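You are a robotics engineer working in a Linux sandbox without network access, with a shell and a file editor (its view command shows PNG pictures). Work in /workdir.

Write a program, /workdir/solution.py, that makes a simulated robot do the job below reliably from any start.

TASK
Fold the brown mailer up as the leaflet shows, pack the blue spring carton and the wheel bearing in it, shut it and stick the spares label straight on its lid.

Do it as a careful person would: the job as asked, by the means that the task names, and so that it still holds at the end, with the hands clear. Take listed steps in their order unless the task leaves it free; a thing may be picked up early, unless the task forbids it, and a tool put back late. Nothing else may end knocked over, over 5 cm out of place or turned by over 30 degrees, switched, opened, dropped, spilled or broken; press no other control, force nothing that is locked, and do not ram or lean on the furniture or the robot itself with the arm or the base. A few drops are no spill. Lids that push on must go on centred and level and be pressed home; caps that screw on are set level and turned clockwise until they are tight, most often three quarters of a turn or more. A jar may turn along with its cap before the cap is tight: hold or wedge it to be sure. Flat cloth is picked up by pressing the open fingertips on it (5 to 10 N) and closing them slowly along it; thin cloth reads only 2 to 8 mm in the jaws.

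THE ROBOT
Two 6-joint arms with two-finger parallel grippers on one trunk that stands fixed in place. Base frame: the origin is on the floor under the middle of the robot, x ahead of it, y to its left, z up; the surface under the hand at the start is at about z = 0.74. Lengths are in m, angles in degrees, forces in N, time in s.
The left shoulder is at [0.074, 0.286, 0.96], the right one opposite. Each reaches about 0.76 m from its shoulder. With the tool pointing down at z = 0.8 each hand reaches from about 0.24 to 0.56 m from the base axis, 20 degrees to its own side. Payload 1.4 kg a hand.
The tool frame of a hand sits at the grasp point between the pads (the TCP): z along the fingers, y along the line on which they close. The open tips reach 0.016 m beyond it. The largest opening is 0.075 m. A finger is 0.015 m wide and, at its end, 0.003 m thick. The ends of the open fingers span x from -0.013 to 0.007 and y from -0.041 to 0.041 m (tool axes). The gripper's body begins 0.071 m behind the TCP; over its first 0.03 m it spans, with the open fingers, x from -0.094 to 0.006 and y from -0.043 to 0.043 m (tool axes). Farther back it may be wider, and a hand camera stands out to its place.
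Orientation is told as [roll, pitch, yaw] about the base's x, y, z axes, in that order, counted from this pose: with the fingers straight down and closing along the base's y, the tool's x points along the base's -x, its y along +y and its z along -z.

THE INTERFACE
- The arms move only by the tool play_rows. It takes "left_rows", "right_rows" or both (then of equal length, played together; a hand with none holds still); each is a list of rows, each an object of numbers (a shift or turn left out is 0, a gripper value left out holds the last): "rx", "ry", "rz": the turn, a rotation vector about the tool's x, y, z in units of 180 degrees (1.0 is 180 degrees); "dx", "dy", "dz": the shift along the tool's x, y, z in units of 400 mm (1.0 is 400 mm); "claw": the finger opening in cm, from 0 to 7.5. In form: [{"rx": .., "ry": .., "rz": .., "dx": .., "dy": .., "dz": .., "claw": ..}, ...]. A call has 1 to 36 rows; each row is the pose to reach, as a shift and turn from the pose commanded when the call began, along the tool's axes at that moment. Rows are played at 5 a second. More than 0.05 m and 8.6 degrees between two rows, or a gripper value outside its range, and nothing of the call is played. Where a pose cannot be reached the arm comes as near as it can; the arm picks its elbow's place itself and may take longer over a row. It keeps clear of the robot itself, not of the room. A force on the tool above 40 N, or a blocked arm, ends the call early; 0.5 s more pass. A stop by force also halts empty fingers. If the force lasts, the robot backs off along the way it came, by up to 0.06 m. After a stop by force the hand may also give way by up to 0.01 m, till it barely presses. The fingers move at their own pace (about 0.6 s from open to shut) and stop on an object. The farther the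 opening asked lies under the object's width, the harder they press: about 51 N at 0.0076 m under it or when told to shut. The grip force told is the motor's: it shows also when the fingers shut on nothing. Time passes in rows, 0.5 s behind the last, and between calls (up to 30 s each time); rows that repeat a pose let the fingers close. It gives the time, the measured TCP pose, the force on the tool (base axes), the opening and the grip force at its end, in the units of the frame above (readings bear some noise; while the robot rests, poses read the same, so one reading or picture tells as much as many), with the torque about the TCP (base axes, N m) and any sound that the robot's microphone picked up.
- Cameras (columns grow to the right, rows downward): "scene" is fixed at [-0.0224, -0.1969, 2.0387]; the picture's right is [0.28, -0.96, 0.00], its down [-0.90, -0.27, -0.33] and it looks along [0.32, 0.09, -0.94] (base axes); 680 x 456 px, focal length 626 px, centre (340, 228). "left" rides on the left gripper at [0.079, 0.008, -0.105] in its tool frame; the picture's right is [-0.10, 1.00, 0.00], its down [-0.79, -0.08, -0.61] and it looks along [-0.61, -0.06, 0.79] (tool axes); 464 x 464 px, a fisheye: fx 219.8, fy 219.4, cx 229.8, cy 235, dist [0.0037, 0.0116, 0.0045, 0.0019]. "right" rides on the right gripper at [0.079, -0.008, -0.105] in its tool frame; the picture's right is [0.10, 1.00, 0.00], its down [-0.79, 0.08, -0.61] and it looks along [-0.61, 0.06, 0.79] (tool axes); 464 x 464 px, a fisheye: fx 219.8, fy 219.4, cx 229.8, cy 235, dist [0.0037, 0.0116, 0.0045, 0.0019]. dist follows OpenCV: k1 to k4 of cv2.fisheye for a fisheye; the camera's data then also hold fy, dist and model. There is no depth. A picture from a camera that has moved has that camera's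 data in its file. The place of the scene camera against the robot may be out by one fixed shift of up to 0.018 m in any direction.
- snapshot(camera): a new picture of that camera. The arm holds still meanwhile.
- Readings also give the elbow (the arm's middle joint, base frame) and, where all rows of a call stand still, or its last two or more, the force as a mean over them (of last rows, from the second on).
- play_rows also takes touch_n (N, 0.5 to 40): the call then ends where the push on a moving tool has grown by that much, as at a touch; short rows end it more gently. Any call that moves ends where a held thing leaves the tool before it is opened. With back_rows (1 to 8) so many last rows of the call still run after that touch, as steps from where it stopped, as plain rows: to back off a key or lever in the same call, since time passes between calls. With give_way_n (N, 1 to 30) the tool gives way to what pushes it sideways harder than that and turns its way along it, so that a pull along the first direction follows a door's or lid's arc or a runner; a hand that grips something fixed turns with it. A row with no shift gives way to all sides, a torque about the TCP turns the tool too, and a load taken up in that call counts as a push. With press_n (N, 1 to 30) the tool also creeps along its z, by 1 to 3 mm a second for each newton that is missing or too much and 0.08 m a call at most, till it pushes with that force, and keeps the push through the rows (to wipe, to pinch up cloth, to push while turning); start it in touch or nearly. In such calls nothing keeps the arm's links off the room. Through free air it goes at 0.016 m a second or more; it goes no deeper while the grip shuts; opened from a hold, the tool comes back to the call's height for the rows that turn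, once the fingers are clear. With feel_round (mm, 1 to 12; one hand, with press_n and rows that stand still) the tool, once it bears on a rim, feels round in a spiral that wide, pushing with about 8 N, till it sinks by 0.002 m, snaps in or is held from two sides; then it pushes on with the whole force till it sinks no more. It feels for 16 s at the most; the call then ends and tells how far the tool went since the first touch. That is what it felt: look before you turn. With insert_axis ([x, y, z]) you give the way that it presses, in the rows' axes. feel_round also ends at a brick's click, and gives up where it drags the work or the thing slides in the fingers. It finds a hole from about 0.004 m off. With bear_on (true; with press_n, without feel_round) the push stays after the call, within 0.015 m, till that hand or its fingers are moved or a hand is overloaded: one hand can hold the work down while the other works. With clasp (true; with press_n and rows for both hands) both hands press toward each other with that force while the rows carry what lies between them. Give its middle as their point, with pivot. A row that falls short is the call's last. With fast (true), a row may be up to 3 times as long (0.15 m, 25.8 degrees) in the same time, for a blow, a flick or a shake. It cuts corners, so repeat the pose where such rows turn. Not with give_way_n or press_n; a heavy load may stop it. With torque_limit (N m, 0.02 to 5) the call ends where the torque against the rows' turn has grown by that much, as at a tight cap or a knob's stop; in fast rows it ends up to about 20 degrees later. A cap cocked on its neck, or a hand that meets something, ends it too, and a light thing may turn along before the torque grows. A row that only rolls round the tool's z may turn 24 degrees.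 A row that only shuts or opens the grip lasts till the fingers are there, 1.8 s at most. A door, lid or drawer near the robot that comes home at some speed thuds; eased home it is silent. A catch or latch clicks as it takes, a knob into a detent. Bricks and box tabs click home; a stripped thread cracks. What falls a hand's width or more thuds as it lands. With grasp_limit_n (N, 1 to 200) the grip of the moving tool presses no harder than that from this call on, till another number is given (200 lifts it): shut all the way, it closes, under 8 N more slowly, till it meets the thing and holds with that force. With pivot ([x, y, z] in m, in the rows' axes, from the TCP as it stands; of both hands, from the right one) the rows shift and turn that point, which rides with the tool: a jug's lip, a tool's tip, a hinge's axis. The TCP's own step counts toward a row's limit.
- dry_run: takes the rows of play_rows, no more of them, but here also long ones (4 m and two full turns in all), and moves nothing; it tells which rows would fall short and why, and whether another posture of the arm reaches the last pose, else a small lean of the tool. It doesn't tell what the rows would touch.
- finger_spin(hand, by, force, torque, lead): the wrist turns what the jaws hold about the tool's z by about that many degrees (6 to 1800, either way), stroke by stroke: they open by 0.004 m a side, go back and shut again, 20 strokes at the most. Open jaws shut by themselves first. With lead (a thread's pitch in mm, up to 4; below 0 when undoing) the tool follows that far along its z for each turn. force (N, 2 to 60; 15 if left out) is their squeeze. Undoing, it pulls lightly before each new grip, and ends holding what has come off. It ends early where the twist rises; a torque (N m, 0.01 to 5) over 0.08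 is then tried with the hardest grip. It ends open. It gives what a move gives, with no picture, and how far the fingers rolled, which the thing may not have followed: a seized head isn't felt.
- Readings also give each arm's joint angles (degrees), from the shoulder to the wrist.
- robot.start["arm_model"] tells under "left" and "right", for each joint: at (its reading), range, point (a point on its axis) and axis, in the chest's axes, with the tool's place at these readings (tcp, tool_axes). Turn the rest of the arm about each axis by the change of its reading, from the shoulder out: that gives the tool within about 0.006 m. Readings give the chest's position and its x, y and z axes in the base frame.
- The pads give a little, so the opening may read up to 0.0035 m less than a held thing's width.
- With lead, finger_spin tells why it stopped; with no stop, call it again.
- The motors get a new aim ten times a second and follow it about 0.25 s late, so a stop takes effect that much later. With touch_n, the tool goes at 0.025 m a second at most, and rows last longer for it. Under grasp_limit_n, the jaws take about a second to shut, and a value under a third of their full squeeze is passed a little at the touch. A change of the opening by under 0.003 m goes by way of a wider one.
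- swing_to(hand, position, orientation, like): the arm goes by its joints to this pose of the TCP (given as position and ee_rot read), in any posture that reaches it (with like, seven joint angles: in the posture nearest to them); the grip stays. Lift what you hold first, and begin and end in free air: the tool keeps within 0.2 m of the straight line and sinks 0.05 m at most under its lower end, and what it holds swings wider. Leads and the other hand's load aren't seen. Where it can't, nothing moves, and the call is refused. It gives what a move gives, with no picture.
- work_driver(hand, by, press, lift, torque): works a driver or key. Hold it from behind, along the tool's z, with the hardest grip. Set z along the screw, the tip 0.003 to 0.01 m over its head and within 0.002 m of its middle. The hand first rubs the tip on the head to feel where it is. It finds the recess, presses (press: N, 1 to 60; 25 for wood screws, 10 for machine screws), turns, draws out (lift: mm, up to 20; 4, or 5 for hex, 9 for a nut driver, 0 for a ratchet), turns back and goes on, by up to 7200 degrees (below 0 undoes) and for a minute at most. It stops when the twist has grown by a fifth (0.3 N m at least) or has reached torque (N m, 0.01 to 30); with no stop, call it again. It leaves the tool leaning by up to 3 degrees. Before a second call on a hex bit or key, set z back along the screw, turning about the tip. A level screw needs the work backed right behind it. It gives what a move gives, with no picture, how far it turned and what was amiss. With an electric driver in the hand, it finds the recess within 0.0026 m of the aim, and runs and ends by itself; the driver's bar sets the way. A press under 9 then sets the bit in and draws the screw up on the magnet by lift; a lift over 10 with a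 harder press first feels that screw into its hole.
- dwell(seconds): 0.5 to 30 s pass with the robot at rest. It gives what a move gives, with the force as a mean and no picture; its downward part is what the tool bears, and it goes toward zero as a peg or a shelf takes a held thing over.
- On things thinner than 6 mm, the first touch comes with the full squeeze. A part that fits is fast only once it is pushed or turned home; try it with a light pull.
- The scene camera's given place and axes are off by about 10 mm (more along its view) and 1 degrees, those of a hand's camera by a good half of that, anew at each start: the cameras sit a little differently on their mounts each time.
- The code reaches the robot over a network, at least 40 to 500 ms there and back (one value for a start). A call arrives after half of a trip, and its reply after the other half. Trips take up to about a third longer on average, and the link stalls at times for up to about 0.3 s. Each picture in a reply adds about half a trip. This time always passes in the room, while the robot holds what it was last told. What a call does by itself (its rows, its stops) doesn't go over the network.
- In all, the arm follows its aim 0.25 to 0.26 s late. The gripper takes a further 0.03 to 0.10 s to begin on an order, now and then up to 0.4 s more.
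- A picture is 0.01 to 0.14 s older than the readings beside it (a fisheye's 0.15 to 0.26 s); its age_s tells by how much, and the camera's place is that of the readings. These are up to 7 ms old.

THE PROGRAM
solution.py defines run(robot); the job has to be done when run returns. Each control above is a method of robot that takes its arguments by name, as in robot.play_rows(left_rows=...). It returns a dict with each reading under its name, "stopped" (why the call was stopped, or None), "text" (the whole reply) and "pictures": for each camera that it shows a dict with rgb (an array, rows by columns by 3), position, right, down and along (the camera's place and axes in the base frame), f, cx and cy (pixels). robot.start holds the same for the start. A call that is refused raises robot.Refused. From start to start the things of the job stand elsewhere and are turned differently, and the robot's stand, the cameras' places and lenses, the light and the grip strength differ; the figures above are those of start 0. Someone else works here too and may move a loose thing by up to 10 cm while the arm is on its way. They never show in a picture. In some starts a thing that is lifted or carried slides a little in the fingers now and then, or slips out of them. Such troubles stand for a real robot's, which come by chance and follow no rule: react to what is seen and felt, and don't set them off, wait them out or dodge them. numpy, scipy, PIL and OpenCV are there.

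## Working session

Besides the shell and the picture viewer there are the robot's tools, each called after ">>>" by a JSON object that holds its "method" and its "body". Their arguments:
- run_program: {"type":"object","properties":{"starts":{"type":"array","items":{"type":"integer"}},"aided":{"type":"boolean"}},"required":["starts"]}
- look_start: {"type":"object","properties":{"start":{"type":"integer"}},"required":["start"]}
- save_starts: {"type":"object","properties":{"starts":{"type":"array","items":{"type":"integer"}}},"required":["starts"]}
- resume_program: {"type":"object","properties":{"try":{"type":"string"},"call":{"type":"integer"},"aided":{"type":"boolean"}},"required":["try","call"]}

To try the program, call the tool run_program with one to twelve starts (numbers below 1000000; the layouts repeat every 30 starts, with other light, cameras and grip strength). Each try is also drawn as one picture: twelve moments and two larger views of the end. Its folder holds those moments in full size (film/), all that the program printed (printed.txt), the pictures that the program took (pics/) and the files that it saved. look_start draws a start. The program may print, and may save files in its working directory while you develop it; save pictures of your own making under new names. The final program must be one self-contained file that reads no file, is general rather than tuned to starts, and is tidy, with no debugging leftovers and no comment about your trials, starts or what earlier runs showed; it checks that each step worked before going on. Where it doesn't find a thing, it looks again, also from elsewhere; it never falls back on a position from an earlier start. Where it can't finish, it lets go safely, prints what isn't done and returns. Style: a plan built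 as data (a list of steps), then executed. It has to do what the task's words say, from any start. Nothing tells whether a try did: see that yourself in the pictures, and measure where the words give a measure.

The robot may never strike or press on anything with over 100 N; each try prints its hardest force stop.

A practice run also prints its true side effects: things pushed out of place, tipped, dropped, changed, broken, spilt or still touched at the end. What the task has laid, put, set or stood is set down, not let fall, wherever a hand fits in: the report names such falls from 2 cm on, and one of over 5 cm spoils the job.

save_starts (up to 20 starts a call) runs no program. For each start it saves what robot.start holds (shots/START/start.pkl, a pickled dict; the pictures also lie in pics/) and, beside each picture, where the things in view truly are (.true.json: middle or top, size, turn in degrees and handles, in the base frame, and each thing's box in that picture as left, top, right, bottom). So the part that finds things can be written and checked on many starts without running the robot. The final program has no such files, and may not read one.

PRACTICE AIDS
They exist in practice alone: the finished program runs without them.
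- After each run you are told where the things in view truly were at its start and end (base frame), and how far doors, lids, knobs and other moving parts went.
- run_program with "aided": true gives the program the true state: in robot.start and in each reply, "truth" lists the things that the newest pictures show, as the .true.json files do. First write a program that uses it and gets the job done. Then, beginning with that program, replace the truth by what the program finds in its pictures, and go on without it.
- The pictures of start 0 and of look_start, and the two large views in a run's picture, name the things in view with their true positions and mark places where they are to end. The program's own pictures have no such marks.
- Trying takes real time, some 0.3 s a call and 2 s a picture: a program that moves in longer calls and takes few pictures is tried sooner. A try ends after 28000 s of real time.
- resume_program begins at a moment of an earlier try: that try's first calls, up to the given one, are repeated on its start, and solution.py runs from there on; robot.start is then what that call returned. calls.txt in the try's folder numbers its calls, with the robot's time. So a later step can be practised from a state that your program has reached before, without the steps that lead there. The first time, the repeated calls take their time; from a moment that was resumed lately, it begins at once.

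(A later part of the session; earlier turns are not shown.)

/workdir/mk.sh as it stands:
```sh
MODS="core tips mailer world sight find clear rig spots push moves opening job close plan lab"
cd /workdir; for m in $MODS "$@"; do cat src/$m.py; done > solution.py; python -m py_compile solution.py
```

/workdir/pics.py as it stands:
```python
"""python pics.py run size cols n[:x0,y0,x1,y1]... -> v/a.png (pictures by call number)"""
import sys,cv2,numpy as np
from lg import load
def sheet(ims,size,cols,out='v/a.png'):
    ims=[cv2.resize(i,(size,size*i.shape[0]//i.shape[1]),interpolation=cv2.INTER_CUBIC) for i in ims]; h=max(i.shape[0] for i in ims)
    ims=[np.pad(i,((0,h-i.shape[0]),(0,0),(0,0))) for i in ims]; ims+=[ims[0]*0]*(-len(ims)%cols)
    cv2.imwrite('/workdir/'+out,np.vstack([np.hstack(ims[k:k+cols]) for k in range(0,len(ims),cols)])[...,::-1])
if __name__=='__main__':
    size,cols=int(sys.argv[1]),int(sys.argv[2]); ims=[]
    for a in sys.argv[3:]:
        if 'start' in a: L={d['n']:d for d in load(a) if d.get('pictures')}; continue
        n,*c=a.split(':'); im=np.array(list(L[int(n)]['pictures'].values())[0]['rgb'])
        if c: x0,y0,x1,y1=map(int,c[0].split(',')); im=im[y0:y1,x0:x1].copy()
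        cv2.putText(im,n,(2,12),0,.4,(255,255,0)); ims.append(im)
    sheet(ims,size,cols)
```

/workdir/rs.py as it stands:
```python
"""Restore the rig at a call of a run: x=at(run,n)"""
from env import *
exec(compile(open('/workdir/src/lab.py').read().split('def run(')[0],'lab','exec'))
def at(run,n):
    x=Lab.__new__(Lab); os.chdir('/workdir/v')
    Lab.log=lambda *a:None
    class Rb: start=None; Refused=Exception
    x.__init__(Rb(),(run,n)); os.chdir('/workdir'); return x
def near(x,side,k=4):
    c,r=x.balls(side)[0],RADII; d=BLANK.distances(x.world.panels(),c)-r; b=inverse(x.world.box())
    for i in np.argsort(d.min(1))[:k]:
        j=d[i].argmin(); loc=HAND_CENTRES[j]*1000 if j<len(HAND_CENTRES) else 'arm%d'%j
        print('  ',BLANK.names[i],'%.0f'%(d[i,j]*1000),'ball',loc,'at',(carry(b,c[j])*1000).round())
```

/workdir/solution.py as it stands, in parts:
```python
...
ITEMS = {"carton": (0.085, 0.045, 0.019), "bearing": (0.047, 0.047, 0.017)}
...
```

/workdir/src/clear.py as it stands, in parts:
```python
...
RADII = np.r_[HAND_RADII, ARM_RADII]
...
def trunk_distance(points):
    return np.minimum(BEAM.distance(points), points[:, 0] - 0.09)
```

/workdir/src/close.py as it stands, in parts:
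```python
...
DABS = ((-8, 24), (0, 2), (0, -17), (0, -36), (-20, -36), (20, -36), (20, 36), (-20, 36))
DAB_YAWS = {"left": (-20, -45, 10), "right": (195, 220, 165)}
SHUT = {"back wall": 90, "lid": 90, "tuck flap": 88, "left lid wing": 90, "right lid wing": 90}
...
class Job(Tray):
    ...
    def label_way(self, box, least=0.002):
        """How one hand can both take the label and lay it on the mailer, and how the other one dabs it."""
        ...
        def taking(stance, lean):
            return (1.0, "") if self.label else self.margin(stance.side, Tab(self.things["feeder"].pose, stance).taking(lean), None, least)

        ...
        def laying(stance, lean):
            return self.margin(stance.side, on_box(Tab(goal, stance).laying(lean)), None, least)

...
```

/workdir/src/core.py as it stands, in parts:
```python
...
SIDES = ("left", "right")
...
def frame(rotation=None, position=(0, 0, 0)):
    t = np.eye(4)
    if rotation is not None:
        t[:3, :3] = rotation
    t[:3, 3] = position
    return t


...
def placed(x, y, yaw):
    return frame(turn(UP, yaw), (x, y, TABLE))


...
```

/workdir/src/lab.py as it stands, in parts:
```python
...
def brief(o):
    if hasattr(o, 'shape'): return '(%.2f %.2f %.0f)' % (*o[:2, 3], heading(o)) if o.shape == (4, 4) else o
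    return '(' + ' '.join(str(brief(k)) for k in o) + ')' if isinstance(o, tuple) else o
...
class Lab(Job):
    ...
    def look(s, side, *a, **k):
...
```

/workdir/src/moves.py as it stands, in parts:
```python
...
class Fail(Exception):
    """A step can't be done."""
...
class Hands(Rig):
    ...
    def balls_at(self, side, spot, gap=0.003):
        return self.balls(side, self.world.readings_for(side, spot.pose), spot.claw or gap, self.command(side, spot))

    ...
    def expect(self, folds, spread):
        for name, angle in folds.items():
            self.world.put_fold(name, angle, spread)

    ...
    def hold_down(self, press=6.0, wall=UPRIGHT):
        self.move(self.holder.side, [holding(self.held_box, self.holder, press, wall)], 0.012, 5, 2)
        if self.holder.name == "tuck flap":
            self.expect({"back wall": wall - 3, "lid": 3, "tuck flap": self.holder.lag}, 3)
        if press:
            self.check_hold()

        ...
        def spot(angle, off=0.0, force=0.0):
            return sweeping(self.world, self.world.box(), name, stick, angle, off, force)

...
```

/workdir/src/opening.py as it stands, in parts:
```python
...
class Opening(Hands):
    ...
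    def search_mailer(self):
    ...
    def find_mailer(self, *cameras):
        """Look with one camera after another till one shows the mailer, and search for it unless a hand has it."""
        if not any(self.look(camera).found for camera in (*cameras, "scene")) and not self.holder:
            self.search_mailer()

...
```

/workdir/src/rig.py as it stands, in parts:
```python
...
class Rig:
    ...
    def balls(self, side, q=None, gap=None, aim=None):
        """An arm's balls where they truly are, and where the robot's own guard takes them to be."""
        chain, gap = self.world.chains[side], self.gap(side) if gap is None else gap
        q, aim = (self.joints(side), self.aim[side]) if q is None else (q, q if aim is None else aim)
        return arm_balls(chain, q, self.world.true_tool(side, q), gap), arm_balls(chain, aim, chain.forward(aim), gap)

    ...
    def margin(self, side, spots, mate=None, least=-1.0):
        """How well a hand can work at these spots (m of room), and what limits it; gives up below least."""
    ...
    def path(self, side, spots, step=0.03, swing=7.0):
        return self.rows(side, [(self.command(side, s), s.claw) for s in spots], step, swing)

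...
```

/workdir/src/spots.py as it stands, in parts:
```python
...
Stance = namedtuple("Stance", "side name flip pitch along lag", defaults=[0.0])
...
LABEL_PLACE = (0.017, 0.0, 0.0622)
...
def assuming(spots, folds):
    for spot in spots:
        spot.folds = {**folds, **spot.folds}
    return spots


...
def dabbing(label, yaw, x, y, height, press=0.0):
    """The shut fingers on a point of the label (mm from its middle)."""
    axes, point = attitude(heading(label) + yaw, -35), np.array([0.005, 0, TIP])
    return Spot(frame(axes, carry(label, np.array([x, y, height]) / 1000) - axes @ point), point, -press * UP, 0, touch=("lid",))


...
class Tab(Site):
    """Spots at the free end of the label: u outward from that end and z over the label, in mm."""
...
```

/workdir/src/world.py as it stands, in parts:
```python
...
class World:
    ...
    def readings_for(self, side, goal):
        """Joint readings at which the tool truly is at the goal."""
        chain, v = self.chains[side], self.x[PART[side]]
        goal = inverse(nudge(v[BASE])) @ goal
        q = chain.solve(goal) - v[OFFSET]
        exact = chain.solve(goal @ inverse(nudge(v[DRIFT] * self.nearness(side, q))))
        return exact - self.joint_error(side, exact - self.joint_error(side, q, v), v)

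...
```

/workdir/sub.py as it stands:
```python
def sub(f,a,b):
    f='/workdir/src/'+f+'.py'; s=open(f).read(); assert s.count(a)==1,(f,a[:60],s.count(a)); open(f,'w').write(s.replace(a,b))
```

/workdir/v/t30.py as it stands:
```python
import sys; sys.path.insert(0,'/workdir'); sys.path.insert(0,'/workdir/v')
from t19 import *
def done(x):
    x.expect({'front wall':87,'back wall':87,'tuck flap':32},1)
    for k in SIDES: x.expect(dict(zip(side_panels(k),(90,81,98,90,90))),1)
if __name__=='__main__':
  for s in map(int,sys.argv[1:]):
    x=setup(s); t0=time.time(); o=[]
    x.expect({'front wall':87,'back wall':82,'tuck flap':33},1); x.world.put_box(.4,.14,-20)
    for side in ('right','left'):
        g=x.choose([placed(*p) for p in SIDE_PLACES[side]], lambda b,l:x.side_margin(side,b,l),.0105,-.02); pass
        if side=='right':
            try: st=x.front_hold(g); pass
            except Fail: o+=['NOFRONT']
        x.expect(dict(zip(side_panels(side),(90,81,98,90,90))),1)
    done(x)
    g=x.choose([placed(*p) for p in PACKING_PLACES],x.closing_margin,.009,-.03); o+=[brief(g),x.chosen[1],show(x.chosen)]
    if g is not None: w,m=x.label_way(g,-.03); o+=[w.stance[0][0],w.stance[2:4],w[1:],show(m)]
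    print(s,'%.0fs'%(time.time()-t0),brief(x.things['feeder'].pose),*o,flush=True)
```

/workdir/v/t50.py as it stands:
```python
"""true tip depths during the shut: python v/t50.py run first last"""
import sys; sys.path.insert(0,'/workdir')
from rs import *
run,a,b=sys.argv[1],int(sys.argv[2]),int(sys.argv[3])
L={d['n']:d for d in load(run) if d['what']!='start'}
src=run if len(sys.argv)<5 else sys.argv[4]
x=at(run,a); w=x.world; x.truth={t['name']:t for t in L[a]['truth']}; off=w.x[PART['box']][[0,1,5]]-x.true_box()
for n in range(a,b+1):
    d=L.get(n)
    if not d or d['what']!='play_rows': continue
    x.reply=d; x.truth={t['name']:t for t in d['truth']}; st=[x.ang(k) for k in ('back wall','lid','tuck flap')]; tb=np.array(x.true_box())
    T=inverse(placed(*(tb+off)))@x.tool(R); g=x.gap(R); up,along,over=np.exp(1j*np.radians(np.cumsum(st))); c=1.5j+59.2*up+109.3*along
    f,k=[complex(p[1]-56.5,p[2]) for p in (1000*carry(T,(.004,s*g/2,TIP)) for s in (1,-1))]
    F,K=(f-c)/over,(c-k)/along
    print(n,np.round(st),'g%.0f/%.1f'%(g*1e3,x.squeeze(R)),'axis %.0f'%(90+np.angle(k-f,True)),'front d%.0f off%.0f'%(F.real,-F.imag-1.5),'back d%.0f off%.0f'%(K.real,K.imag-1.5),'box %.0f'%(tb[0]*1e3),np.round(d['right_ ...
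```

```bash
cd /workdir && cat > v/t55.py <<'EOF'
import sys; sys.path.insert(0,'/workdir')
from rs import *
x=at('056_start9',272); F=x.things['feeder'].pose; print(brief(F))
x.expect(SHUT,1)
x.things={k:v for k,v in x.things.items() if k not in ITEMS}
def show(m): return '%4.0f %-8s'%(m[0]*1000,m[1])
box=placed(.425,.03,-87)
for side,flip,p,lean in (('left',1,60,54),('left',1,52,54),('left',1,67,56),('right',1,60,50),('left',-1,-75,36),('left',-1,-60,36)):
    st=Stance(side,'label',flip,p,0); print(st,lean)
    for s in Tab(F,st).taking(lean):
        q=x.world.readings_for(side,s.pose); b=x.balls(side,q,s.claw); d=(trunk_distance(b[0])-RADII)[:-4]; k=d.argmin()
        print('   ',show(x.margin(side,[s])),s.pose[:3,3].round(3),'ball',k,len(RADII),b[0][k].round(3),RADII[k].round(3),q.round())
    for l in (52,44,36):
        sp=Tab(box@frame(None,LABEL_PLACE),st).laying(l)
        for s in sp: s.box=box
        print('  lay',l,[show(x.margin(side,[s])) for s in assuming(sp,SHUT)])
EOF
python v/t55.py; grep -n "def trunk_distance" -A14 src/*.py | cut -c1-170; grep -n "HAND_CENTRES\|RADII" src/clear.py | head
```

```text
(0.28 -0.43 -98)
Stance(side='left', name='label', flip=1, pitch=60, along=0, lag=0.0) 54
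      -4 trunk    [ 0.21  -0.405  0.831] ball 53 69 [ 0.166 -0.326  0.815] 0.012 [ 74.  77.  61. -31.  91. 119.]
      -1 joint 6  [ 0.229 -0.408  0.82 ] ball 58 69 [ 0.165 -0.311  0.876] 0.008 [ 72.  81.  55. -29.  89. 119.]
      -1 joint 6  [ 0.243 -0.41   0.818] ball 60 69 [ 0.146 -0.341  0.894] 0.022 [ 71.  83.  51. -27.  88. 118.]
      -1 joint 6  [ 0.239 -0.41   0.825] ball 60 69 [ 0.143 -0.341  0.901] 0.022 [ 71.  81.  53. -27.  88. 118.]
      -1 joint 6  [ 0.231 -0.409  0.832] ball 58 69 [ 0.167 -0.311  0.888] 0.008 [ 72.  79.  56. -28.  89. 119.]
      -2 joint 6  [ 0.217 -0.406  0.852] ball 53 69 [ 0.173 -0.327  0.836] 0.012 [ 73.  74.  61. -29.  90. 119.]
      -3 joint 6  [ 0.207 -0.405  0.908] ball 60 69 [ 0.11  -0.336  0.984] 0.022 [ 74.  65.  65. -24.  91. 119.]
  lay 52 ['  25 joint 6 ', '  10 left wall top', ' -11 left outer wall', ' -11 left outer wall', '  -5 left wall top', '   1 left outer wall', '   6 joint 4 ']
  lay 44 ['  18 joint 6 ', '  12 left wall top', '  -9 left outer wall', '  -9 left outer wall', '  -4 left wall top', '   2 left outer wall', '  12 joint 6 ']
  lay 36 ['  11 joint 6 ', '  11 front wall', '  -6 left wall top', '  -5 left outer wall', '  -2 left wall top', '   2 left outer wall', '   5 joint 6 ']
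Stance(side='left', name='label', flip=1, pitch=52, along=0, lag=0.0) 54
     -18 trunk    [ 0.208 -0.406  0.832] ball 56 69 [ 0.176 -0.24   0.872] 0.038 [ 76.  74.  61. -24. 100. 120.]
      -4 joint 6  [ 0.228 -0.409  0.821] ball 56 69 [ 0.196 -0.243  0.861] 0.038 [ 74.  78.  56. -23.  98. 120.]
      -3 joint 6  [ 0.241 -0.411  0.819] ball 58 69 [ 0.166 -0.326  0.882] 0.008 [ 73.  80.  52. -21.  97. 119.]
      -3 joint 6  [ 0.237 -0.41   0.826] ball 56 69 [ 0.206 -0.244  0.866] 0.038 [ 73.  78.  54. -21.  97. 119.]
      -3 joint 6  [ 0.23  -0.409  0.833] ball 56 69 [ 0.198 -0.243  0.873] 0.038 [ 74.  76.  56. -22.  98. 120.]
      -7 trunk    [ 0.215 -0.407  0.853] ball 53 69 [ 0.163 -0.332  0.843] 0.012 [ 75.  71.  61. -22.  99. 120.]
     -11 trunk    [ 0.205 -0.405  0.909] ball 60 69 [ 0.101 -0.354  0.989] 0.022 [ 76.  63.  64. -16. 100. 121.]
  lay 52 ['  26 joint 6 ', '  18 front wall', '  -3 front wall', '  -3 front wall', '   5 left outer wall', '   7 left outer wall', '  14 joint 3 ']
  lay 44 ['  19 joint 6 ', '  19 joint 6 ', '   0 front wall', '   0 front wall', '   6 left outer wall', '   7 left outer wall', '  13 joint 6 ']
  lay 36 ['  13 joint 6 ', '  13 joint 6 ', '   2 front wall', '   2 front wall', '   6 left outer wall', '   8 left outer wall', '   6 joint 6 ']
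Stance(side='left', name='label', flip=1, pitch=67, along=0, lag=0.0) 56
       2 joint 6  [ 0.211 -0.405  0.829] ball 58 69 [ 0.156 -0.298  0.876] 0.008 [ 72.  80.  58. -36.  84. 117.]
      -1 trunk    [ 0.231 -0.408  0.818] ball 60 69 [ 0.141 -0.324  0.887] 0.022 [ 70.  85.  51. -34.  82. 117.]
      -2 trunk    [ 0.244 -0.41   0.816] ball 60 69 [ 0.153 -0.326  0.885] 0.022 [ 69.  87.  46. -31.  81. 116.]
       3 joint 6  [ 0.241 -0.41   0.823] ball 60 69 [ 0.15  -0.326  0.892] 0.022 [ 69.  85.  48. -32.  81. 117.]
       3 joint 6  [ 0.233 -0.408  0.83 ] ball 60 69 [ 0.142 -0.325  0.899] 0.022 [ 70.  83.  52. -33.  82. 117.]
       2 joint 6  [ 0.218 -0.406  0.85 ] ball 53 69 [ 0.183 -0.324  0.828] 0.012 [ 71.  77.  58. -34.  83. 117.]
       2 joint 6  [ 0.208 -0.405  0.906] ball 60 69 [ 0.118 -0.321  0.975] 0.022 [ 72.  68.  64. -30.  84. 117.]
  lay 52 ['  19 left wall top', '   1 left outer wall', ' -12 left outer wall', ' -12 left outer wall', ' -12 left outer wall', '  -8 left wall top', '  -1 joint 4 ']
  lay 44 ['  15 joint 6 ', '   1 left outer wall', ' -12 left outer wall', ' -12 left outer wall', ' -12 left outer wall', '  -7 left outer wall', '   3 left outer wall']
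  lay 36 ['   7 joint 6 ', '   2 left wall top', ' -12 left outer wall', ' -12 left outer wall', ' -12 left outer wall', '  -7 left outer wall', '   1 joint 6 ']
Stance(side='right', name='label', flip=1, pitch=60, along=0, lag=0.0) 50
      -4 trunk    [ 0.21  -0.405  0.832] ball 53 69 [ 0.166 -0.326  0.82 ] 0.012 [ 25.  33. 156.  10. 158. -11.]
       7 trunk    [ 0.23  -0.408  0.82 ] ball 58 69 [ 0.17  -0.312  0.882] 0.008 [ 21.  36. 154.   0. 159. -21.]
       6 trunk    [ 0.244 -0.41   0.818] ball 60 69 [ 0.153 -0.342  0.902] 0.022 [ 19.  36. 153.  -5. 160. -27.]
      12 trunk    [ 0.24  -0.41   0.825] ball 60 69 [ 0.149 -0.342  0.909] 0.022 [ 20.  34. 154.  -2. 160. -25.]
      16 joint 3  [ 0.232 -0.409  0.832] ball 53 69 [ 0.187 -0.329  0.82 ] 0.012 [ 21.  32. 155.   3. 159. -22.]
       2 trunk    [ 0.217 -0.406  0.852] ball 53 69 [ 0.172 -0.327  0.84 ] 0.012 [ 23.  25. 156.  14. 159. -15.]
       4 trunk    [ 0.207 -0.405  0.908] ball 60 69 [ 0.116 -0.337  0.992] 0.022 [ 25.   7. 156.  38. 158. -10.]
  lay 52 [' -88 joint 4 ', ' -84 joint 4 ', ' -74 joint 4 ', ' -75 joint 4 ', ' -76 joint 4 ', ' -79 joint 4 ', ' -83 joint 4 ']
  lay 44 [' -83 joint 4 ', ' -79 joint 4 ', ' -70 joint 4 ', ' -70 joint 4 ', ' -72 joint 4 ', ' -74 joint 4 ', ' -79 joint 4 ']
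  lay 36 [' -81 joint 4 ', ' -77 joint 4 ', ' -67 joint 4 ', ' -68 joint 4 ', ' -69 joint 4 ', ' -71 joint 4 ', ' -76 joint 4 ']
Stance(side='left', name='label', flip=-1, pitch=-75, along=0, lag=0.0) 36
     -17 trunk    [ 0.208 -0.407  0.839] ball 46 69 [ 0.153 -0.328  0.854] 0.012 [ 76.  72.  58. -29.  77. -43.]
     -12 trunk    [ 0.228 -0.41   0.823] ball 42 69 [ 0.158 -0.336  0.858] 0.012 [ 74.  77.  53. -28.  76. -43.]
      -1 trunk    [ 0.245 -0.412  0.821] ball 38 69 [ 0.159 -0.342  0.876] 0.012 [ 72.  79.  48. -25.  74. -44.]
      -2 trunk    [ 0.238 -0.411  0.828] ball 42 69 [ 0.168 -0.337  0.863] 0.012 [ 73.  77.  50. -26.  75. -44.]
      -7 trunk    [ 0.23  -0.41   0.835] ball 42 69 [ 0.16  -0.336  0.87 ] 0.012 [ 74.  75.  53. -27.  75. -43.]
      -6 trunk    [ 0.215 -0.408  0.855] ball 46 69 [ 0.16  -0.329  0.87 ] 0.012 [ 75.  71.  58. -27.  77. -43.]
      18 trunk    [ 0.205 -0.406  0.911] ball 38 69 [ 0.12  -0.337  0.966] 0.012 [ 76.  63.  59. -21.  78. -43.]
  lay 52 ['  28 joint 3 ', '  24 joint 4 ', '  -1 joint 4 ', '  -0 joint 4 ', '  -6 joint 4 ', ' -10 joint 4 ', ' -17 joint 4 ']
  lay 44 ['  32 joint 3 ', '  27 left wall top', '  11 left outer wall', '  11 left outer wall', '  10 joint 4 ', '   6 joint 4 ', '  -0 joint 4 ']
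  lay 36 ['  38 joint 3 ', '  24 left wall top', '  11 left outer wall', '  11 left outer wall', '  11 left outer wall', '  11 left outer wall', '  11 left outer wall']
Stance(side='left', name='label', flip=-1, pitch=-60, along=0, lag=0.0) 36
     -16 trunk    [ 0.206 -0.409  0.842] ball 50 69 [ 0.154 -0.334  0.852] 0.012 [ 79.  75.  41.  -3.  90. -43.]
     -11 trunk    [ 0.226 -0.412  0.826] ball 46 69 [ 0.159 -0.347  0.854] 0.012 [ 77.  80.  34.  -2.  88. -44.]
      -7 trunk    [ 0.242 -0.414  0.824] ball 42 69 [ 0.161 -0.36   0.87 ] 0.012 [ 76.  85.  25.   3.  87. -45.]
      -2 full stretch [ 0.236 -0.413  0.831] ball 46 69 [ 0.169 -0.349  0.859] 0.012 [ 76.  82.  29.   2.  87. -44.]
      -9 trunk    [ 0.228 -0.412  0.838] ball 46 69 [ 0.161 -0.348  0.866] 0.012 [ 77.  79.  33.   0.  88. -44.]
      -8 trunk    [ 0.213 -0.41   0.858] ball 50 69 [ 0.16  -0.335  0.868] 0.012 [ 78.  75.  39.  -0.  89. -43.]
       2 full stretch [ 0.203 -0.408  0.914] ball 38 69 [ 0.107 -0.365  0.978] 0.012 [ 79.  70.  35.   8.  90. -43.]
  lay 52 ['  27 joint 3 ', '  25 joint 3 ', '  20 left outer wall', '  21 left outer wall', '  20 joint 3 ', '  16 joint 3 ', '   6 joint 3 ']
  lay 44 ['  34 joint 3 ', '  32 joint 3 ', '  20 left outer wall', '  21 left outer wall', '  22 left outer wall', '  20 joint 3 ', '  10 joint 3 ']
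  lay 36 ['  43 joint 3 ', '  40 joint 3 ', '  20 left outer wall', '  21 left outer wall', '  21 left outer wall', '  23 front wall', '  16 joint 3 ']
src/clear.py:61:def trunk_distance(points):
src/clear.py-62-    return np.minimum(BEAM.distance(points), points[:, 0] - 0.09)
21:HAND_CENTRES, HAND_RADII, HAND_FINGER = hand_balls()
22:ARM_RADII = np.array([0.036, 0.036, 0.042, 0.036, 0.036, 0.042, 0.048, 0.055])
23:RADII = np.r_[HAND_RADII, ARM_RADII]
24:WIDE_RADII = np.r_[HAND_RADII + 0.011, ARM_RADII + (0.011, 0.011, 0.014, 0.018, 0.02, 0.02, 0.016, 0.011)]
25:IS_FINGER = np.r_[HAND_FINGER != 0, np.zeros(len(ARM_RADII), bool)]
35:    hand = carry(tool, HAND_CENTRES + np.outer(HAND_FINGER, (0, gap / 2, 0)))
```

```bash
cd /workdir && cat src/clear.py; python pics.py 680 1 056_start9 272
```

```text
# ------------------------------------------------------------ room for the arms

def hand_balls():
    """Balls that fill a shut hand (x, y, z, radius), and the finger that each rides on (or 0)."""
    balls = []
    for finger in (-1, 1):
        for z in (14, 6, -4, -16, -30, -44, -57):
            radius = 1.5 + 0.125 * (16 - z)
            for x in np.linspace(6 - radius, radius - 2 - 0.77 * (16 - z), 2 if z > -10 else 3):
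                balls.append((x, finger * radius, z, radius, finger))
        balls.append((-84, finger * 10, -64, 10, finger))
    balls += [(x, y, -80, 12, 0) for x in (-82, -56, -31, -6) for y in (-45, -15, 15, 45)]
    balls += [(-44, 0, -115, 31, 0), (-44, 0, -142, 31, 0), (-44, 0, -168, 38, 0)]
    balls += [(15, 0, -130, 8, 0), (40, 0, -123, 8, 0), (62, 0, -117, 8, 0), (86, 0, -112, 22, 0)]
    balls = np.array(balls, float)
    return balls[:, :3] / 1000, balls[:, 3] / 1000, balls[:, 4]


HAND_CENTRES, HAND_RADII, HAND_FINGER = hand_balls()
ARM_RADII = np.array([0.036, 0.036, 0.042, 0.036, 0.036, 0.042, 0.048, 0.055])
RADII = np.r_[HAND_RADII, ARM_RADII]
WIDE_RADII = np.r_[HAND_RADII + 0.011, ARM_RADII + (0.011, 0.011, 0.014, 0.018, 0.02, 0.02, 0.016, 0.011)]
IS_FINGER = np.r_[HAND_FINGER != 0, np.zeros(len(ARM_RADII), bool)]


def arm_balls(chain, q, tool, gap):
    """Centres of the balls that fill a hand and its forearm."""
    links = chain.links(q)
    elbow, knuckle = carry(links[2], chain.points[2]), carry(links[3], chain.points[3])
    wrist = carry(tool, chain.wrist)
    outward = np.cross(links[3][:3, :3] @ chain.axes[3] * chain.senses[3], wrist - knuckle) / chain.lengths[2]
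    arm = [wrist - 0.05 * outward, (wrist + knuckle) / 2 - 0.04 * outward, *np.linspace(knuckle, elbow, 6)]
    hand = carry(tool, HAND_CENTRES + np.outer(HAND_FINGER, (0, gap / 2, 0)))
    return np.vstack([hand, arm])


SHAPES = {**{name: (size, frame()) for name, size in ITEMS.items()},
          "feeder": (FEEDER, frame(None, FEEDER_MIDDLE)),
          "leaflet": ((0.02, 0.44, 0.3), frame(turn((0, 1, 0), LEAFLET_LEAN)) @ frame(None, (0, 0, 0.15))),
          "wall": ((3.0, 0.4, 3.0), frame(None, (0, 0.245, 0))),
          "beam": ((0.316, 1.6, 0.085), frame())}


class Block:
    """A box-shaped thing in the room."""

    def __init__(self, name, pose):
        size, offset = SHAPES[name]
        self.name, self.pose, self.body, self.size = name, pose, pose @ offset, np.array(size)

    def distance(self, points):
        out = np.abs((points - self.body[:3, 3]) @ self.body[:3, :3]) - self.size / 2
        return np.linalg.norm(np.maximum(out, 0), axis=-1) + np.minimum(out.max(-1), 0)


BEAM = Block("beam", frame(None, (0.0, 0.0, 0.8225)))


def trunk_distance(points):
    return np.minimum(BEAM.distance(points), points[:, 0] - 0.09)
```

View /workdir/v/a.png

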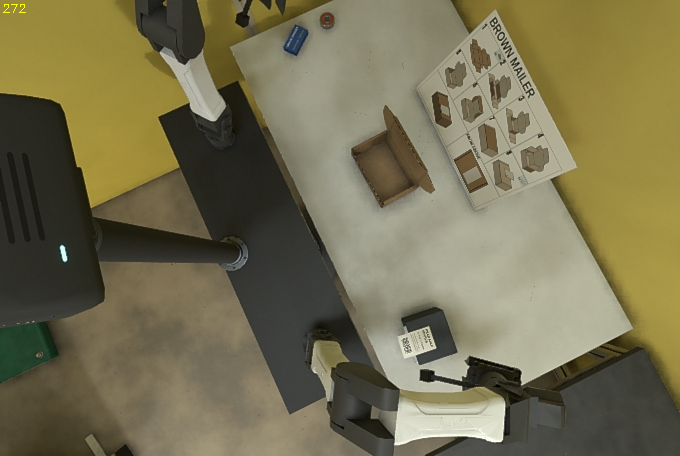

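```bash
cd /workdir && cat > e1.py <<'EOF'
from sub import sub
# a mailer that isn't where the hand should have it is a mishap
sub('opening','''        """Look with one camera after another till one shows the mailer, and search for it unless a hand has it."""
        if not any(self.look(camera).found for camera in (*cameras, "scene")) and not self.holder:
            self.search_mailer()
''','''        """Look with one camera after another till one shows the mailer, else search for it."""
        if not any(self.look(camera).found for camera in (*cameras, "scene")):
            if self.holder:
                raise Fail("the mailer has moved in the fingers")
            self.search_mailer()
''')
sub('moves','''        self.hold_down()
        self.look("scene")
''','''        self.hold_down()
        self.find_mailer()
''')
# label
sub('spots','''        way = ((-14, 90, 0), (-14, 68, 0), (-14, 17, 0), (-14, 19, 16), (1, 21, 16), (14, 26, 16), (42, 36, 16))
        return [self.spot(u, z, lean, claw=claw, touch=("lid",)) for u, z, claw in way]''',
'''        way = ((-14, 90, 0), (-14, 68, 0), (-14, 17, 0), (-14, 19, 16), (1, 21, 16), (14, 26, 16), (42, 36, 16))
        lowest = 17 + 0.7 * max(self.stance.pitch - 45, 0)
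        return [self.spot(u, max(z, lowest), lean, claw=claw, touch=("lid",)) for u, z, claw in way]''')
sub('close','((54, 52), (46, 52), (46, 44), (36, 52), (36, 44), (28, 52), (36, 36))','((54, 52), (46, 52), (46, 44), (54, 36), (36, 52), (36, 44), (28, 52), (36, 36))')
sub('close','self.closing_margin, 0.008, -0.005)','self.closing_margin, 0.008, -0.008)')
sub('close','self.label_way(self.world.box(), -0.004)[0], "no hand can carry','self.label_way(self.world.box(), -0.008)[0], "no hand can carry')
sub('close','self.label_way(self.world.box(), -0.01)[0], "no hand can lay','self.label_way(self.world.box(), -0.015)[0], "no hand can lay')
EOF
python e1.py; sh mk.sh; python v/t30.py 9 18 26; cat env.py | head -20; sed -n 1,200p src/world.py
```

```text
9 23s (0.29 -0.42 -98) (0.42 0.03 -87) full stretch  -6 fs  l (-1, -60) (28, 52, 195)  -6 fs 
18 3s (0.42 -0.21 -93) (0.42 0.01 -91) other arm  10 oa  l (-1, -15) (54, 52, 220)  10 oa 
26 3s (0.40 -0.39 -125) (0.42 0.01 -91) other arm   9 oa  l (-1, -45) (54, 52, 220)   9 oa 
import os,sys,pickle,re,numpy as np
np.set_printoptions(suppress=True,linewidth=200,precision=4)
for n in open('/workdir/mk.sh').read().split():
    pass
MODS=re.search(r'MODS="([^"]*)"',open('/workdir/mk.sh').read()).group(1).split()
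for m in MODS: exec(compile(open('/workdir/src/%s.py'%m).read(),m,'exec'))
from lg import load
def world_at(log,n):
    r=[r for r in log if r['n']<=n]
    w=World(log[0]); w.x=r[-1]['x'].copy(); w.last_seen=r[-1]['last_seen']
    c=[a['cov'] for a in r if a.get('cov') is not None]
    if c: w.cov=c[-1].astype(float)
    return w


# --------------------------------------------------- what is known, and how well

STIFFNESS = np.array([80.0, 80.0, 80.0, 10.0, 10.0, 10.0])
OFFSET, SAG, BASE, MOUNT, DRIFT = slice(0, 6), slice(6, 12), slice(12, 18), slice(18, 24), slice(24, 30)
ARM_SPREAD = np.r_[[2.0] * 6, 0.01, 0.05, 0.1, 0.3, 0.4, 0.01, [0.002] * 3, [0.004] * 3,
                   [0.004] * 3, [0.008] * 3, [0.0008] * 3, [0.004] * 3]
ARM_SAG = np.array([0.0, 0.0, 0.0, 0.4, 0.0, 0.0])
PART = {"left": np.arange(0, 30), "right": np.arange(30, 60), "scene": np.arange(60, 66),
        "box": np.arange(66, 72), "folds": np.arange(72, 72 + len(BLANK.names))}


def twist(before, after):
    """The small motion from one frame to another, as shift and turn about the origin."""
    spin = after[:3, :3] @ before[:3, :3].T - np.eye(3)
    w = np.array([spin[2, 1] - spin[1, 2], spin[0, 2] - spin[2, 0], spin[1, 0] - spin[0, 1]]) / 2
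    return np.r_[after[:3, 3] - before[:3, 3] - np.cross(w, before[:3, 3]), w]


class World:
    """One Kalman filter over the arms' errors, the cameras' places and the mailer's shape."""

    def __init__(self, start):
        self.chains = {s: Chain(start, s) for s in SIDES}
        self.mounts = {s: inverse(tool_reading(start, s)) @ View(start["pictures"][s]).pose for s in SIDES}
        self.last_seen = {s: self.chains[s].at.copy() for s in SIDES}
        spread = np.r_[ARM_SPREAD, ARM_SPREAD, [0.012] * 3, [0.02] * 3, [1e-4] * 6, [0.1] * len(BLANK.names)]
        self.x = np.zeros(len(spread))
        self.cov, self.locked = np.diag(spread ** 2), set()
        for side in SIDES:
            self.x[PART[side][SAG]] = ARM_SAG

    def box(self, x=None):
        v = (self.x if x is None else x)[PART["box"]]
        return frame(turn(UP, v[5]) @ turn((0, 1, 0), v[4]) @ turn((1, 0, 0), v[3]), v[:3] + TABLE * UP)

    def panels(self, x=None):
        return BLANK.frames(self.box(x), (self.x if x is None else x)[PART["folds"]])

    def supposing(self, box, folds):
        angles = [folds.get(name, angle) for name, angle in zip(BLANK.names, self.x[PART["folds"]])]
        return BLANK.frames(self.box() if box is None else box, angles)

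    def fold(self, name):
        return self.x[PART["folds"][BLANK.index[name]]]

    def forget(self, entries, values, spreads):
        self.x[entries] = values
        self.cov[entries, :] = self.cov[:, entries] = 0.0
        self.cov[entries, entries] = np.square(spreads)

    def put_box(self, x, y, yaw, shift=0.005, spin=2.0):
        self.forget(PART["box"], (x, y, 0, 0, 0, yaw), (shift, shift, 0.0007, 0.3, 0.3, spin))

    def loosen_box(self, shift, spin):
        """Allow for the mailer having slid by about so much."""
        entries = PART["box"][[0, 1, 5]]
        self.cov[entries, entries] += np.square((shift, shift, spin))

    def loosen_folds(self, bend):
        """Allow for the lid and the raised panels having bent by about so much, unless they are locked."""
        entries = PART["folds"][[name == "lid" or abs(self.fold(name)) > 3 and name not in self.locked for name in BLANK.names]]
        self.cov[entries, entries] += bend ** 2

    def loosened(self, shift, spin, bend, side=None):
        """A twin that is less sure of the mailer, and of one arm's place in its present posture."""
        twin = copy(self)
        twin.cov = self.cov.copy()
        twin.loosen_box(shift, spin)
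        twin.loosen_folds(bend)
        if side in SIDES:
            twin.cov[PART[side][DRIFT], PART[side][DRIFT]] += np.square(4 * ARM_SPREAD[DRIFT])
        return twin

    def moved(self, box):
        """The state with the mailer at another place."""
        x = self.x.copy()
        x[PART["box"][[0, 1, 5]]] += (*(box - self.box())[:2, 3], wrap(heading(box) - heading(self.box())))
        return x

    def put_fold(self, name, angle, spread):
        self.forget(PART["folds"][[BLANK.index[name]]], angle, spread)

    def joint_error(self, side, q, v):
        return v[OFFSET] + v[SAG] * self.chains[side].weight_torque(q)

    def nearness(self, side, q):
        return 0.9 * np.exp(-np.square(q - self.last_seen[side]).sum() / (2 * 25.0 ** 2))

    def true_tool(self, side, q, x=None, fresh=False):
        """Where the tool truly is at these joint readings."""
        v = (self.x if x is None else x)[PART[side]]
        drift = v[DRIFT] * (1.0 if fresh else self.nearness(side, q))
        return nudge(v[BASE]) @ self.chains[side].forward(q + self.joint_error(side, q, v)) @ nudge(drift)

    def readings_for(self, side, goal):
        """Joint readings at which the tool truly is at the goal."""
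        chain, v = self.chains[side], self.x[PART[side]]
        goal = inverse(nudge(v[BASE])) @ goal
        q = chain.solve(goal) - v[OFFSET]
        exact = chain.solve(goal @ inverse(nudge(v[DRIFT] * self.nearness(side, q))))
        return exact - self.joint_error(side, exact - self.joint_error(side, q, v), v)

    def mount(self, side, x):
        v = x[PART[side]][MOUNT]
        return frame(None, v[:3]) @ self.mounts[side] @ nudge(np.r_[0, 0, 0, v[3:]])

    def camera(self, shot, x=None):
        x = self.x if x is None else x
        if shot.camera == "scene":
            return shot.given @ nudge(x[PART["scene"]])
        return self.true_tool(shot.camera, shot.joints, x, True) @ self.mount(shot.camera, x)

    def arrive(self, shot):
        """Let the part of an arm's error that belongs to one posture fade with the way since."""
        if shot.camera in SIDES:
            keep, entries = self.nearness(shot.camera, shot.joints), PART[shot.camera][DRIFT]
            self.x[entries] *= keep
            self.cov[entries, :] *= keep
            self.cov[:, entries] *= keep
            self.cov[entries, entries] += (1 - keep ** 2) * ARM_SPREAD[DRIFT] ** 2
            self.last_seen[shot.camera] = shot.joints

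    def twists(self, shot, x):
        """For each panel, how it moves against the camera with each entry of the state."""
        out = np.zeros((len(BLANK.names), 6, len(x)))
        camera, box, panels = self.camera(shot, x), self.box(x), self.panels(x)
        for k in np.r_[PART[shot.camera], PART["box"]]:
            y = x.copy()
            y[k] += 1e-5
            moved = twist(box, self.box(y)) if k in PART["box"] else -twist(camera, self.camera(shot, y))
            out[:, :, k] = moved / 1e-5
        for k in range(1, len(panels)):
            axis = panels[k][:3, :3] @ BLANK.axes[k] * np.radians(1)
            out[BLANK.moved_by[:, k], :, PART["folds"][k]] = np.r_[
                np.cross(carry(panels[k], BLANK.pivots[k]), axis), axis]
        return out

    def posterior(self, jac, weights):
        return np.linalg.solve(np.eye(len(self.x)) + self.cov @ (jac.T * weights) @ jac, self.cov)

    def absorb(self, x, cov):
        self.x, self.cov = x, (cov + cov.T) / 2

    def see_fingertips(self, shot):
        """Fix a hand camera's place on its mount from the open fingertips in its picture."""
        side = shot.camera
        found, quality, corners = find_tips(shot, self.mount(side, self.x), side)
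        if quality < 0.1:
            return False

        def expected(x):
            return shot.pixels(carry(inverse(self.mount(side, x)), corners)).ravel()

        x = self.x.copy()
        for _ in range(3):
            jac = np.zeros((4, len(x)))
            for k in PART[side][MOUNT]:
                jac[:, k] = (expected(x + 1e-5 * np.eye(len(x))[k]) - expected(x)) / 1e-5
            weights = np.full(4, 0.3 ** -2)
            cov = self.posterior(jac, weights)
            x = self.x + cov @ (jac.T * weights) @ (found.ravel() - expected(x) + jac @ (x - self.x))
        self.absorb(x, cov)
        return True
```

```bash
cd /workdir && cat > v/t56.py <<'EOF'
import sys; sys.path.insert(0,'/workdir')
from rs import *
x=at('056_start9',272); F=x.things['feeder'].pose; print(brief(F))
x.expect(SHUT,1)
x.things={k:v for k,v in x.things.items() if k not in ITEMS}
def show(m): return '%4.0f %-8s'%(m[0]*1000,m[1][:12])
box=placed(.425,.03,-87); goal=box@frame(None,LABEL_PLACE)
def on_box(sp):
    for s in sp: s.box=box
    return assuming(sp,SHUT)
for p in (52,56,60,64):
    st=Stance('left','label',1,p,0); print(st)
    for l in (58,54,50): print('  take',l,*[show(x.margin('left',[s])) for s in Tab(F,st).taking(l)])
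    for l in (52,44,36):
        sp=on_box(Tab(goal,st).laying(l)); print('  lay',l,show(x.margin('left',sp)),end=' | ')
        for yaw in DAB_YAWS['right']:
            dabs=on_box([dabbing(goal,yaw,*DABS[0],h,5*(h==0)) for h in (0,25)])
            print(show(x.margin('right',dabs,x.balls_at('left',sp[2]))),show(x.margin('left',sp[3:],x.balls_at('right',dabs[0]))),end=' | ')
        print()
print(x.label_way(box,-.02))
EOF
python v/t56.py
```

```text
(0.28 -0.43 -98)
Stance(side='left', name='label', flip=1, pitch=52, along=0, lag=0.0)
  take 58  -22 trunk      -3 trunk       3 trunk       4 joint 6    -1 trunk      -7 trunk     -17 trunk   
  take 54  -18 trunk      -4 joint 6    -3 joint 6    -3 joint 6    -3 joint 6    -7 trunk     -11 trunk   
  take 50  -14 trunk     -10 joint 6    -9 joint 6    -9 joint 6   -10 joint 6   -11 joint 6   -12 joint 6 
  lay 52   -3 front wall |    4 other arm   -3 front wall |  -12 joint 4    -3 front wall |   -3 other arm   -9 other arm | 
  lay 44   -0 front wall |    4 other arm   -2 other arm |  -12 joint 4    -0 front wall |   -3 other arm   -9 other arm | 
  lay 36    3 left front e |    4 other arm   -2 other arm |  -12 joint 4     3 left front e |   -3 other arm   -9 other arm | 
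Stance(side='left', name='label', flip=1, pitch=56, along=0, lag=0.0)
  take 58  -11 trunk       1 trunk       1 trunk       5 joint 6     5 joint 6    -2 trunk     -12 trunk   
  take 54   -9 trunk      -2 joint 6    -1 joint 6    -2 joint 6    -2 joint 6    -3 joint 6    -7 trunk   
  take 50  -10 joint 6    -9 joint 6    -8 joint 6    -8 joint 6    -9 joint 6   -10 joint 6   -10 joint 6 
  lay 52   -8 left outer w |    3 other arm   -8 left outer w |  -12 joint 4    -8 left outer w |   -4 other arm  -10 other arm | 
  lay 44   -4 front wall |    4 other arm   -4 front wall |  -12 joint 4    -4 front wall |   -4 other arm  -10 other arm | 
  lay 36   -2 front wall |    4 other arm   -3 other arm |  -12 joint 4    -2 front wall |   -3 other arm  -10 other arm | 
Stance(side='left', name='label', flip=1, pitch=60, along=0, lag=0.0)
  take 58   -4 trunk      -2 trunk      -2 trunk       5 trunk       6 joint 6     3 trunk      -7 trunk   
  take 54   -4 trunk      -1 joint 6    -1 joint 6    -1 joint 6    -1 joint 6    -2 joint 6    -3 joint 6 
  take 50   -9 joint 6    -8 joint 6    -7 joint 6    -8 joint 6    -8 joint 6    -9 joint 6   -10 joint 6 
  lay 52  -11 left outer w |    3 other arm  -11 left outer w |  -12 joint 4   -11 left outer w |   -5 other arm  -11 other arm | 
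  lay 44   -9 left outer w |    3 other arm   -9 left outer w |  -12 joint 4    -9 left outer w |   -4 other arm  -11 other arm | 
  lay 36   -5 left outer w |    3 other arm   -5 left outer w |  -12 joint 4    -5 left outer w |   -4 other arm  -11 other arm | 
Stance(side='left', name='label', flip=1, pitch=64, along=0, lag=0.0)
  take 58    2 trunk      -3 trunk      -4 trunk       2 trunk       6 joint 6     5 joint 6    -1 trunk   
  take 54   -2 joint 6    -1 joint 6    -0 joint 6    -1 joint 6    -1 joint 6    -2 joint 6    -2 joint 6 
  take 50   -9 joint 6    -8 joint 6    -7 joint 6    -7 joint 6    -8 joint 6    -8 joint 6    -9 joint 6 
  lay 52  -11 left outer w |    2 other arm  -11 left outer w |  -12 joint 4   -11 left outer w |   -6 other arm  -11 left outer w | 
  lay 44  -11 left outer w |    2 other arm  -11 left outer w |  -12 joint 4   -11 left outer w |   -5 other arm  -12 other arm | 
  lay 36   -9 left outer w |    3 other arm   -9 left outer w |  -12 joint 4    -9 left outer w |   -5 other arm  -12 other arm | 
(LabelWay(stance=Stance(side='left', name='label', flip=1, pitch=60, along=0, lag=0.0), take=54, lay=36, yaw=195), (np.float64(-0.004815333443054746), 'left outer wall'))
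```

```bash
cd /workdir && cat > e2.py <<'EOF'
from sub import sub
sub('spots','''        lowest = 17 + 0.7 * max(self.stance.pitch - 45, 0)
        return [self.spot(u, max(z, lowest), lean, claw=claw, touch=("lid",)) for u, z, claw in way]''','''        return [self.spot(u, z, lean, claw=claw, touch=("lid",)) for u, z, claw in way]''')
EOF
python e2.py; cat > v/t56.py <<'EOF'
import sys; sys.path.insert(0,'/workdir')
from rs import *
x=at('056_start9',272); F=x.things['feeder'].pose; print(brief(F))
x.expect(SHUT,1)
x.things={k:v for k,v in x.things.items() if k not in ITEMS}
def show(m): return '%4.0f %-8s'%(m[0]*1000,m[1][:12])
box=placed(.425,.03,-87); goal=box@frame(None,LABEL_PLACE)
def on_box(sp):
    for s in sp: s.box=box
    return assuming(sp,SHUT)
res=[]
for side,flip,p,al in product(SIDES,(1,-1),range(-82,83,7),(-20,0,20)):
    st=Stance(side,'label',flip,p,al)
    t=max((x.margin(side,Tab(F,st).taking(l),None,-.012),l) for l in (62,58,54,46,36))
    if t[0][0]<-.01: continue
    l=max((x.margin(side,on_box(Tab(goal,st).laying(l)),None,-.012),l) for l in (52,44,36))
    res.append((min(t[0][0],l[0][0]),side,flip,p,al,show(t[0]),t[1],show(l[0]),l[1]))
for r in sorted(res)[::-1][:14]: print(*r[1:])
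EOF
python v/t56.py
```

```text
(0.28 -0.43 -98)
left 1 65 20   -2 joint 6  54    1 left front e 44
left 1 72 20   -2 joint 6  54    0 left outer w 36
left 1 58 20   -3 trunk    54    5 left wall to 36
left 1 58 0   -6 trunk    54   -3 left wall to 36
left 1 79 20   -6 trunk    54   -8 joint 4  44
left 1 65 0   -2 joint 6  54  -12 left outer w 52
left 1 79 0   -7 trunk    54  -12 left front e 44
left 1 72 0   -2 joint 6  54  -12 left outer w 52
left 1 65 -20   -2 full stretch 54  -12 left inner w 44
left 1 58 -20   -9 trunk    54  -12 left front e 44
left 1 79 -20   -7 full stretch 54  -13 joint 4  52
left 1 72 -20   -7 full stretch 54  -15 left wall to 52
right 1 58 -20   -9 joint 3  54  -75 joint 4  36
right 1 58 0   -6 trunk    54  -77 joint 4  36
```

```bash
cd /workdir && python v/t50.py 056_start24 475 491; awk '$1>=469 && $1<=492' runs/056_start24/notes.txt | cut -c1-150
```

```text
476 [91. 42. 67.] g56/0.5 axis 98 front d45 off2 back d12 off5 box 455 [-0.  0.  1.]
479 [91. 46. 71.] g56/0.0 axis 97 front d44 off2 back d18 off1 box 466 [-2. -1.  0.]
481 [91. 46. 71.] g56/0.4 axis 97 front d44 off2 back d18 off2 box 466 [-2. -1.  1.]
483 [91. 46. 71.] g56/0.3 axis 97 front d44 off2 back d18 off2 box 466 [-2.  1.  1.]
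484 [91. 46. 70.] g56/0.5 axis 97 front d44 off2 back d18 off2 box 466 [-3. -0.  1.]
485 [91. 46. 70.] g56/0.4 axis 97 front d44 off2 back d18 off2 box 466 [-2. -1.  1.]
486 [91. 46. 71.] g56/0.6 axis 97 front d43 off2 back d19 off2 box 466 [-2. -0.  2.]
487 [91. 46. 71.] g56/0.2 axis 97 front d43 off1 back d19 off2 box 466 [-1. -0.  1.]
488 [91. 65. 51.] g44/0.2 axis 94 front d-2 off-0 back d40 off21 box 466 [-2.  0.  2.]
489 [91. 64. 51.] g44/1.3 axis 94 front d-3 off-1 back d40 off22 box 466 [-4. -2.  2.]
490 [91. 63. 51.] g44/0.8 axis 94 front d-3 off-0 back d39 off23 box 466 [-5. -1.  3.]
469 look r 43 0.65 9 LOST [0 0 0] dbox -5 -6 -1.6 l-14 tf+24
469 ## t1060 Trouble while trying to shut the lid: the lid doesn't follow the fingers
470 back_of L[-26 113 45]g74/0F[1 -1 -1] tf=69 box 451 30 -71
472 back_of R[29 -26 144]g44/0F[-1 1 0] l=41 tf=50 box 455 30 -71
474 look s 116 0.99 34 dbox -5 -5 -0.8
474 see feeder s [-6. -3.] -2
474 see leaflet s (0.78 -0.11 7)
474 ## t1073 shut the lid
475 look s 116 0.99 0 dbox -5 -5 -0.6
477 look r 62 0.65 0 LOST [0 0 0] dbox -5 -5 -0.7 tf+30
478 look s 43 0.98 0 dbox -5 -5 -0.7 tf+30
479 trace R[-1 -26 120]g56/0F[0 -3 1] l=46 tf=71 liw=98 box 466 34 -73
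480 look r 83 0.99 17 [1 -12 0] dbox -5 -5 -0.4
482 look l 55 0.96 1 [1 0 0] dbox -5 -5 -0.4
482 TIGHT l -11 joint 6 prop_back
483 prop_ba L[6 126 18]g74/0F[-1 -1 1]
483 TIGHT l -12 joint 6 trace
484 trace L[6 119 16]g74/0F[0 3 0]
484 TIGHT l -13 joint 6 trace
485 trace L[7 119 15]g74/0F[-2 -1 3]
485 TIGHT l -14 joint 6 trace
486 trace L[13 118 16]g74/0F[-2 -1 1]
486 TIGHT l -13 joint 6 trace
487 trace L[10 119 10]g74/0F[-1 0 13]
488 trace R[-1 -22 107]g44/0F[0 -5 3] l=65 tf=51
489 trace R[0 -21 110]g44/1F[0 -6 2] l=64
490 trace R[0 -20 112]g44/1F[0 -4 2]
491 look r 26 0.51 8 LOST [0 0 0] dbox -5 -5 -0.5 l-19 tf+52
491 ## t1102 Trouble while trying to shut the lid: the lid doesn't follow the fingers
492 back_of L[-19 115 49]g74/0F[1 1 0] box 465 40 -66
```

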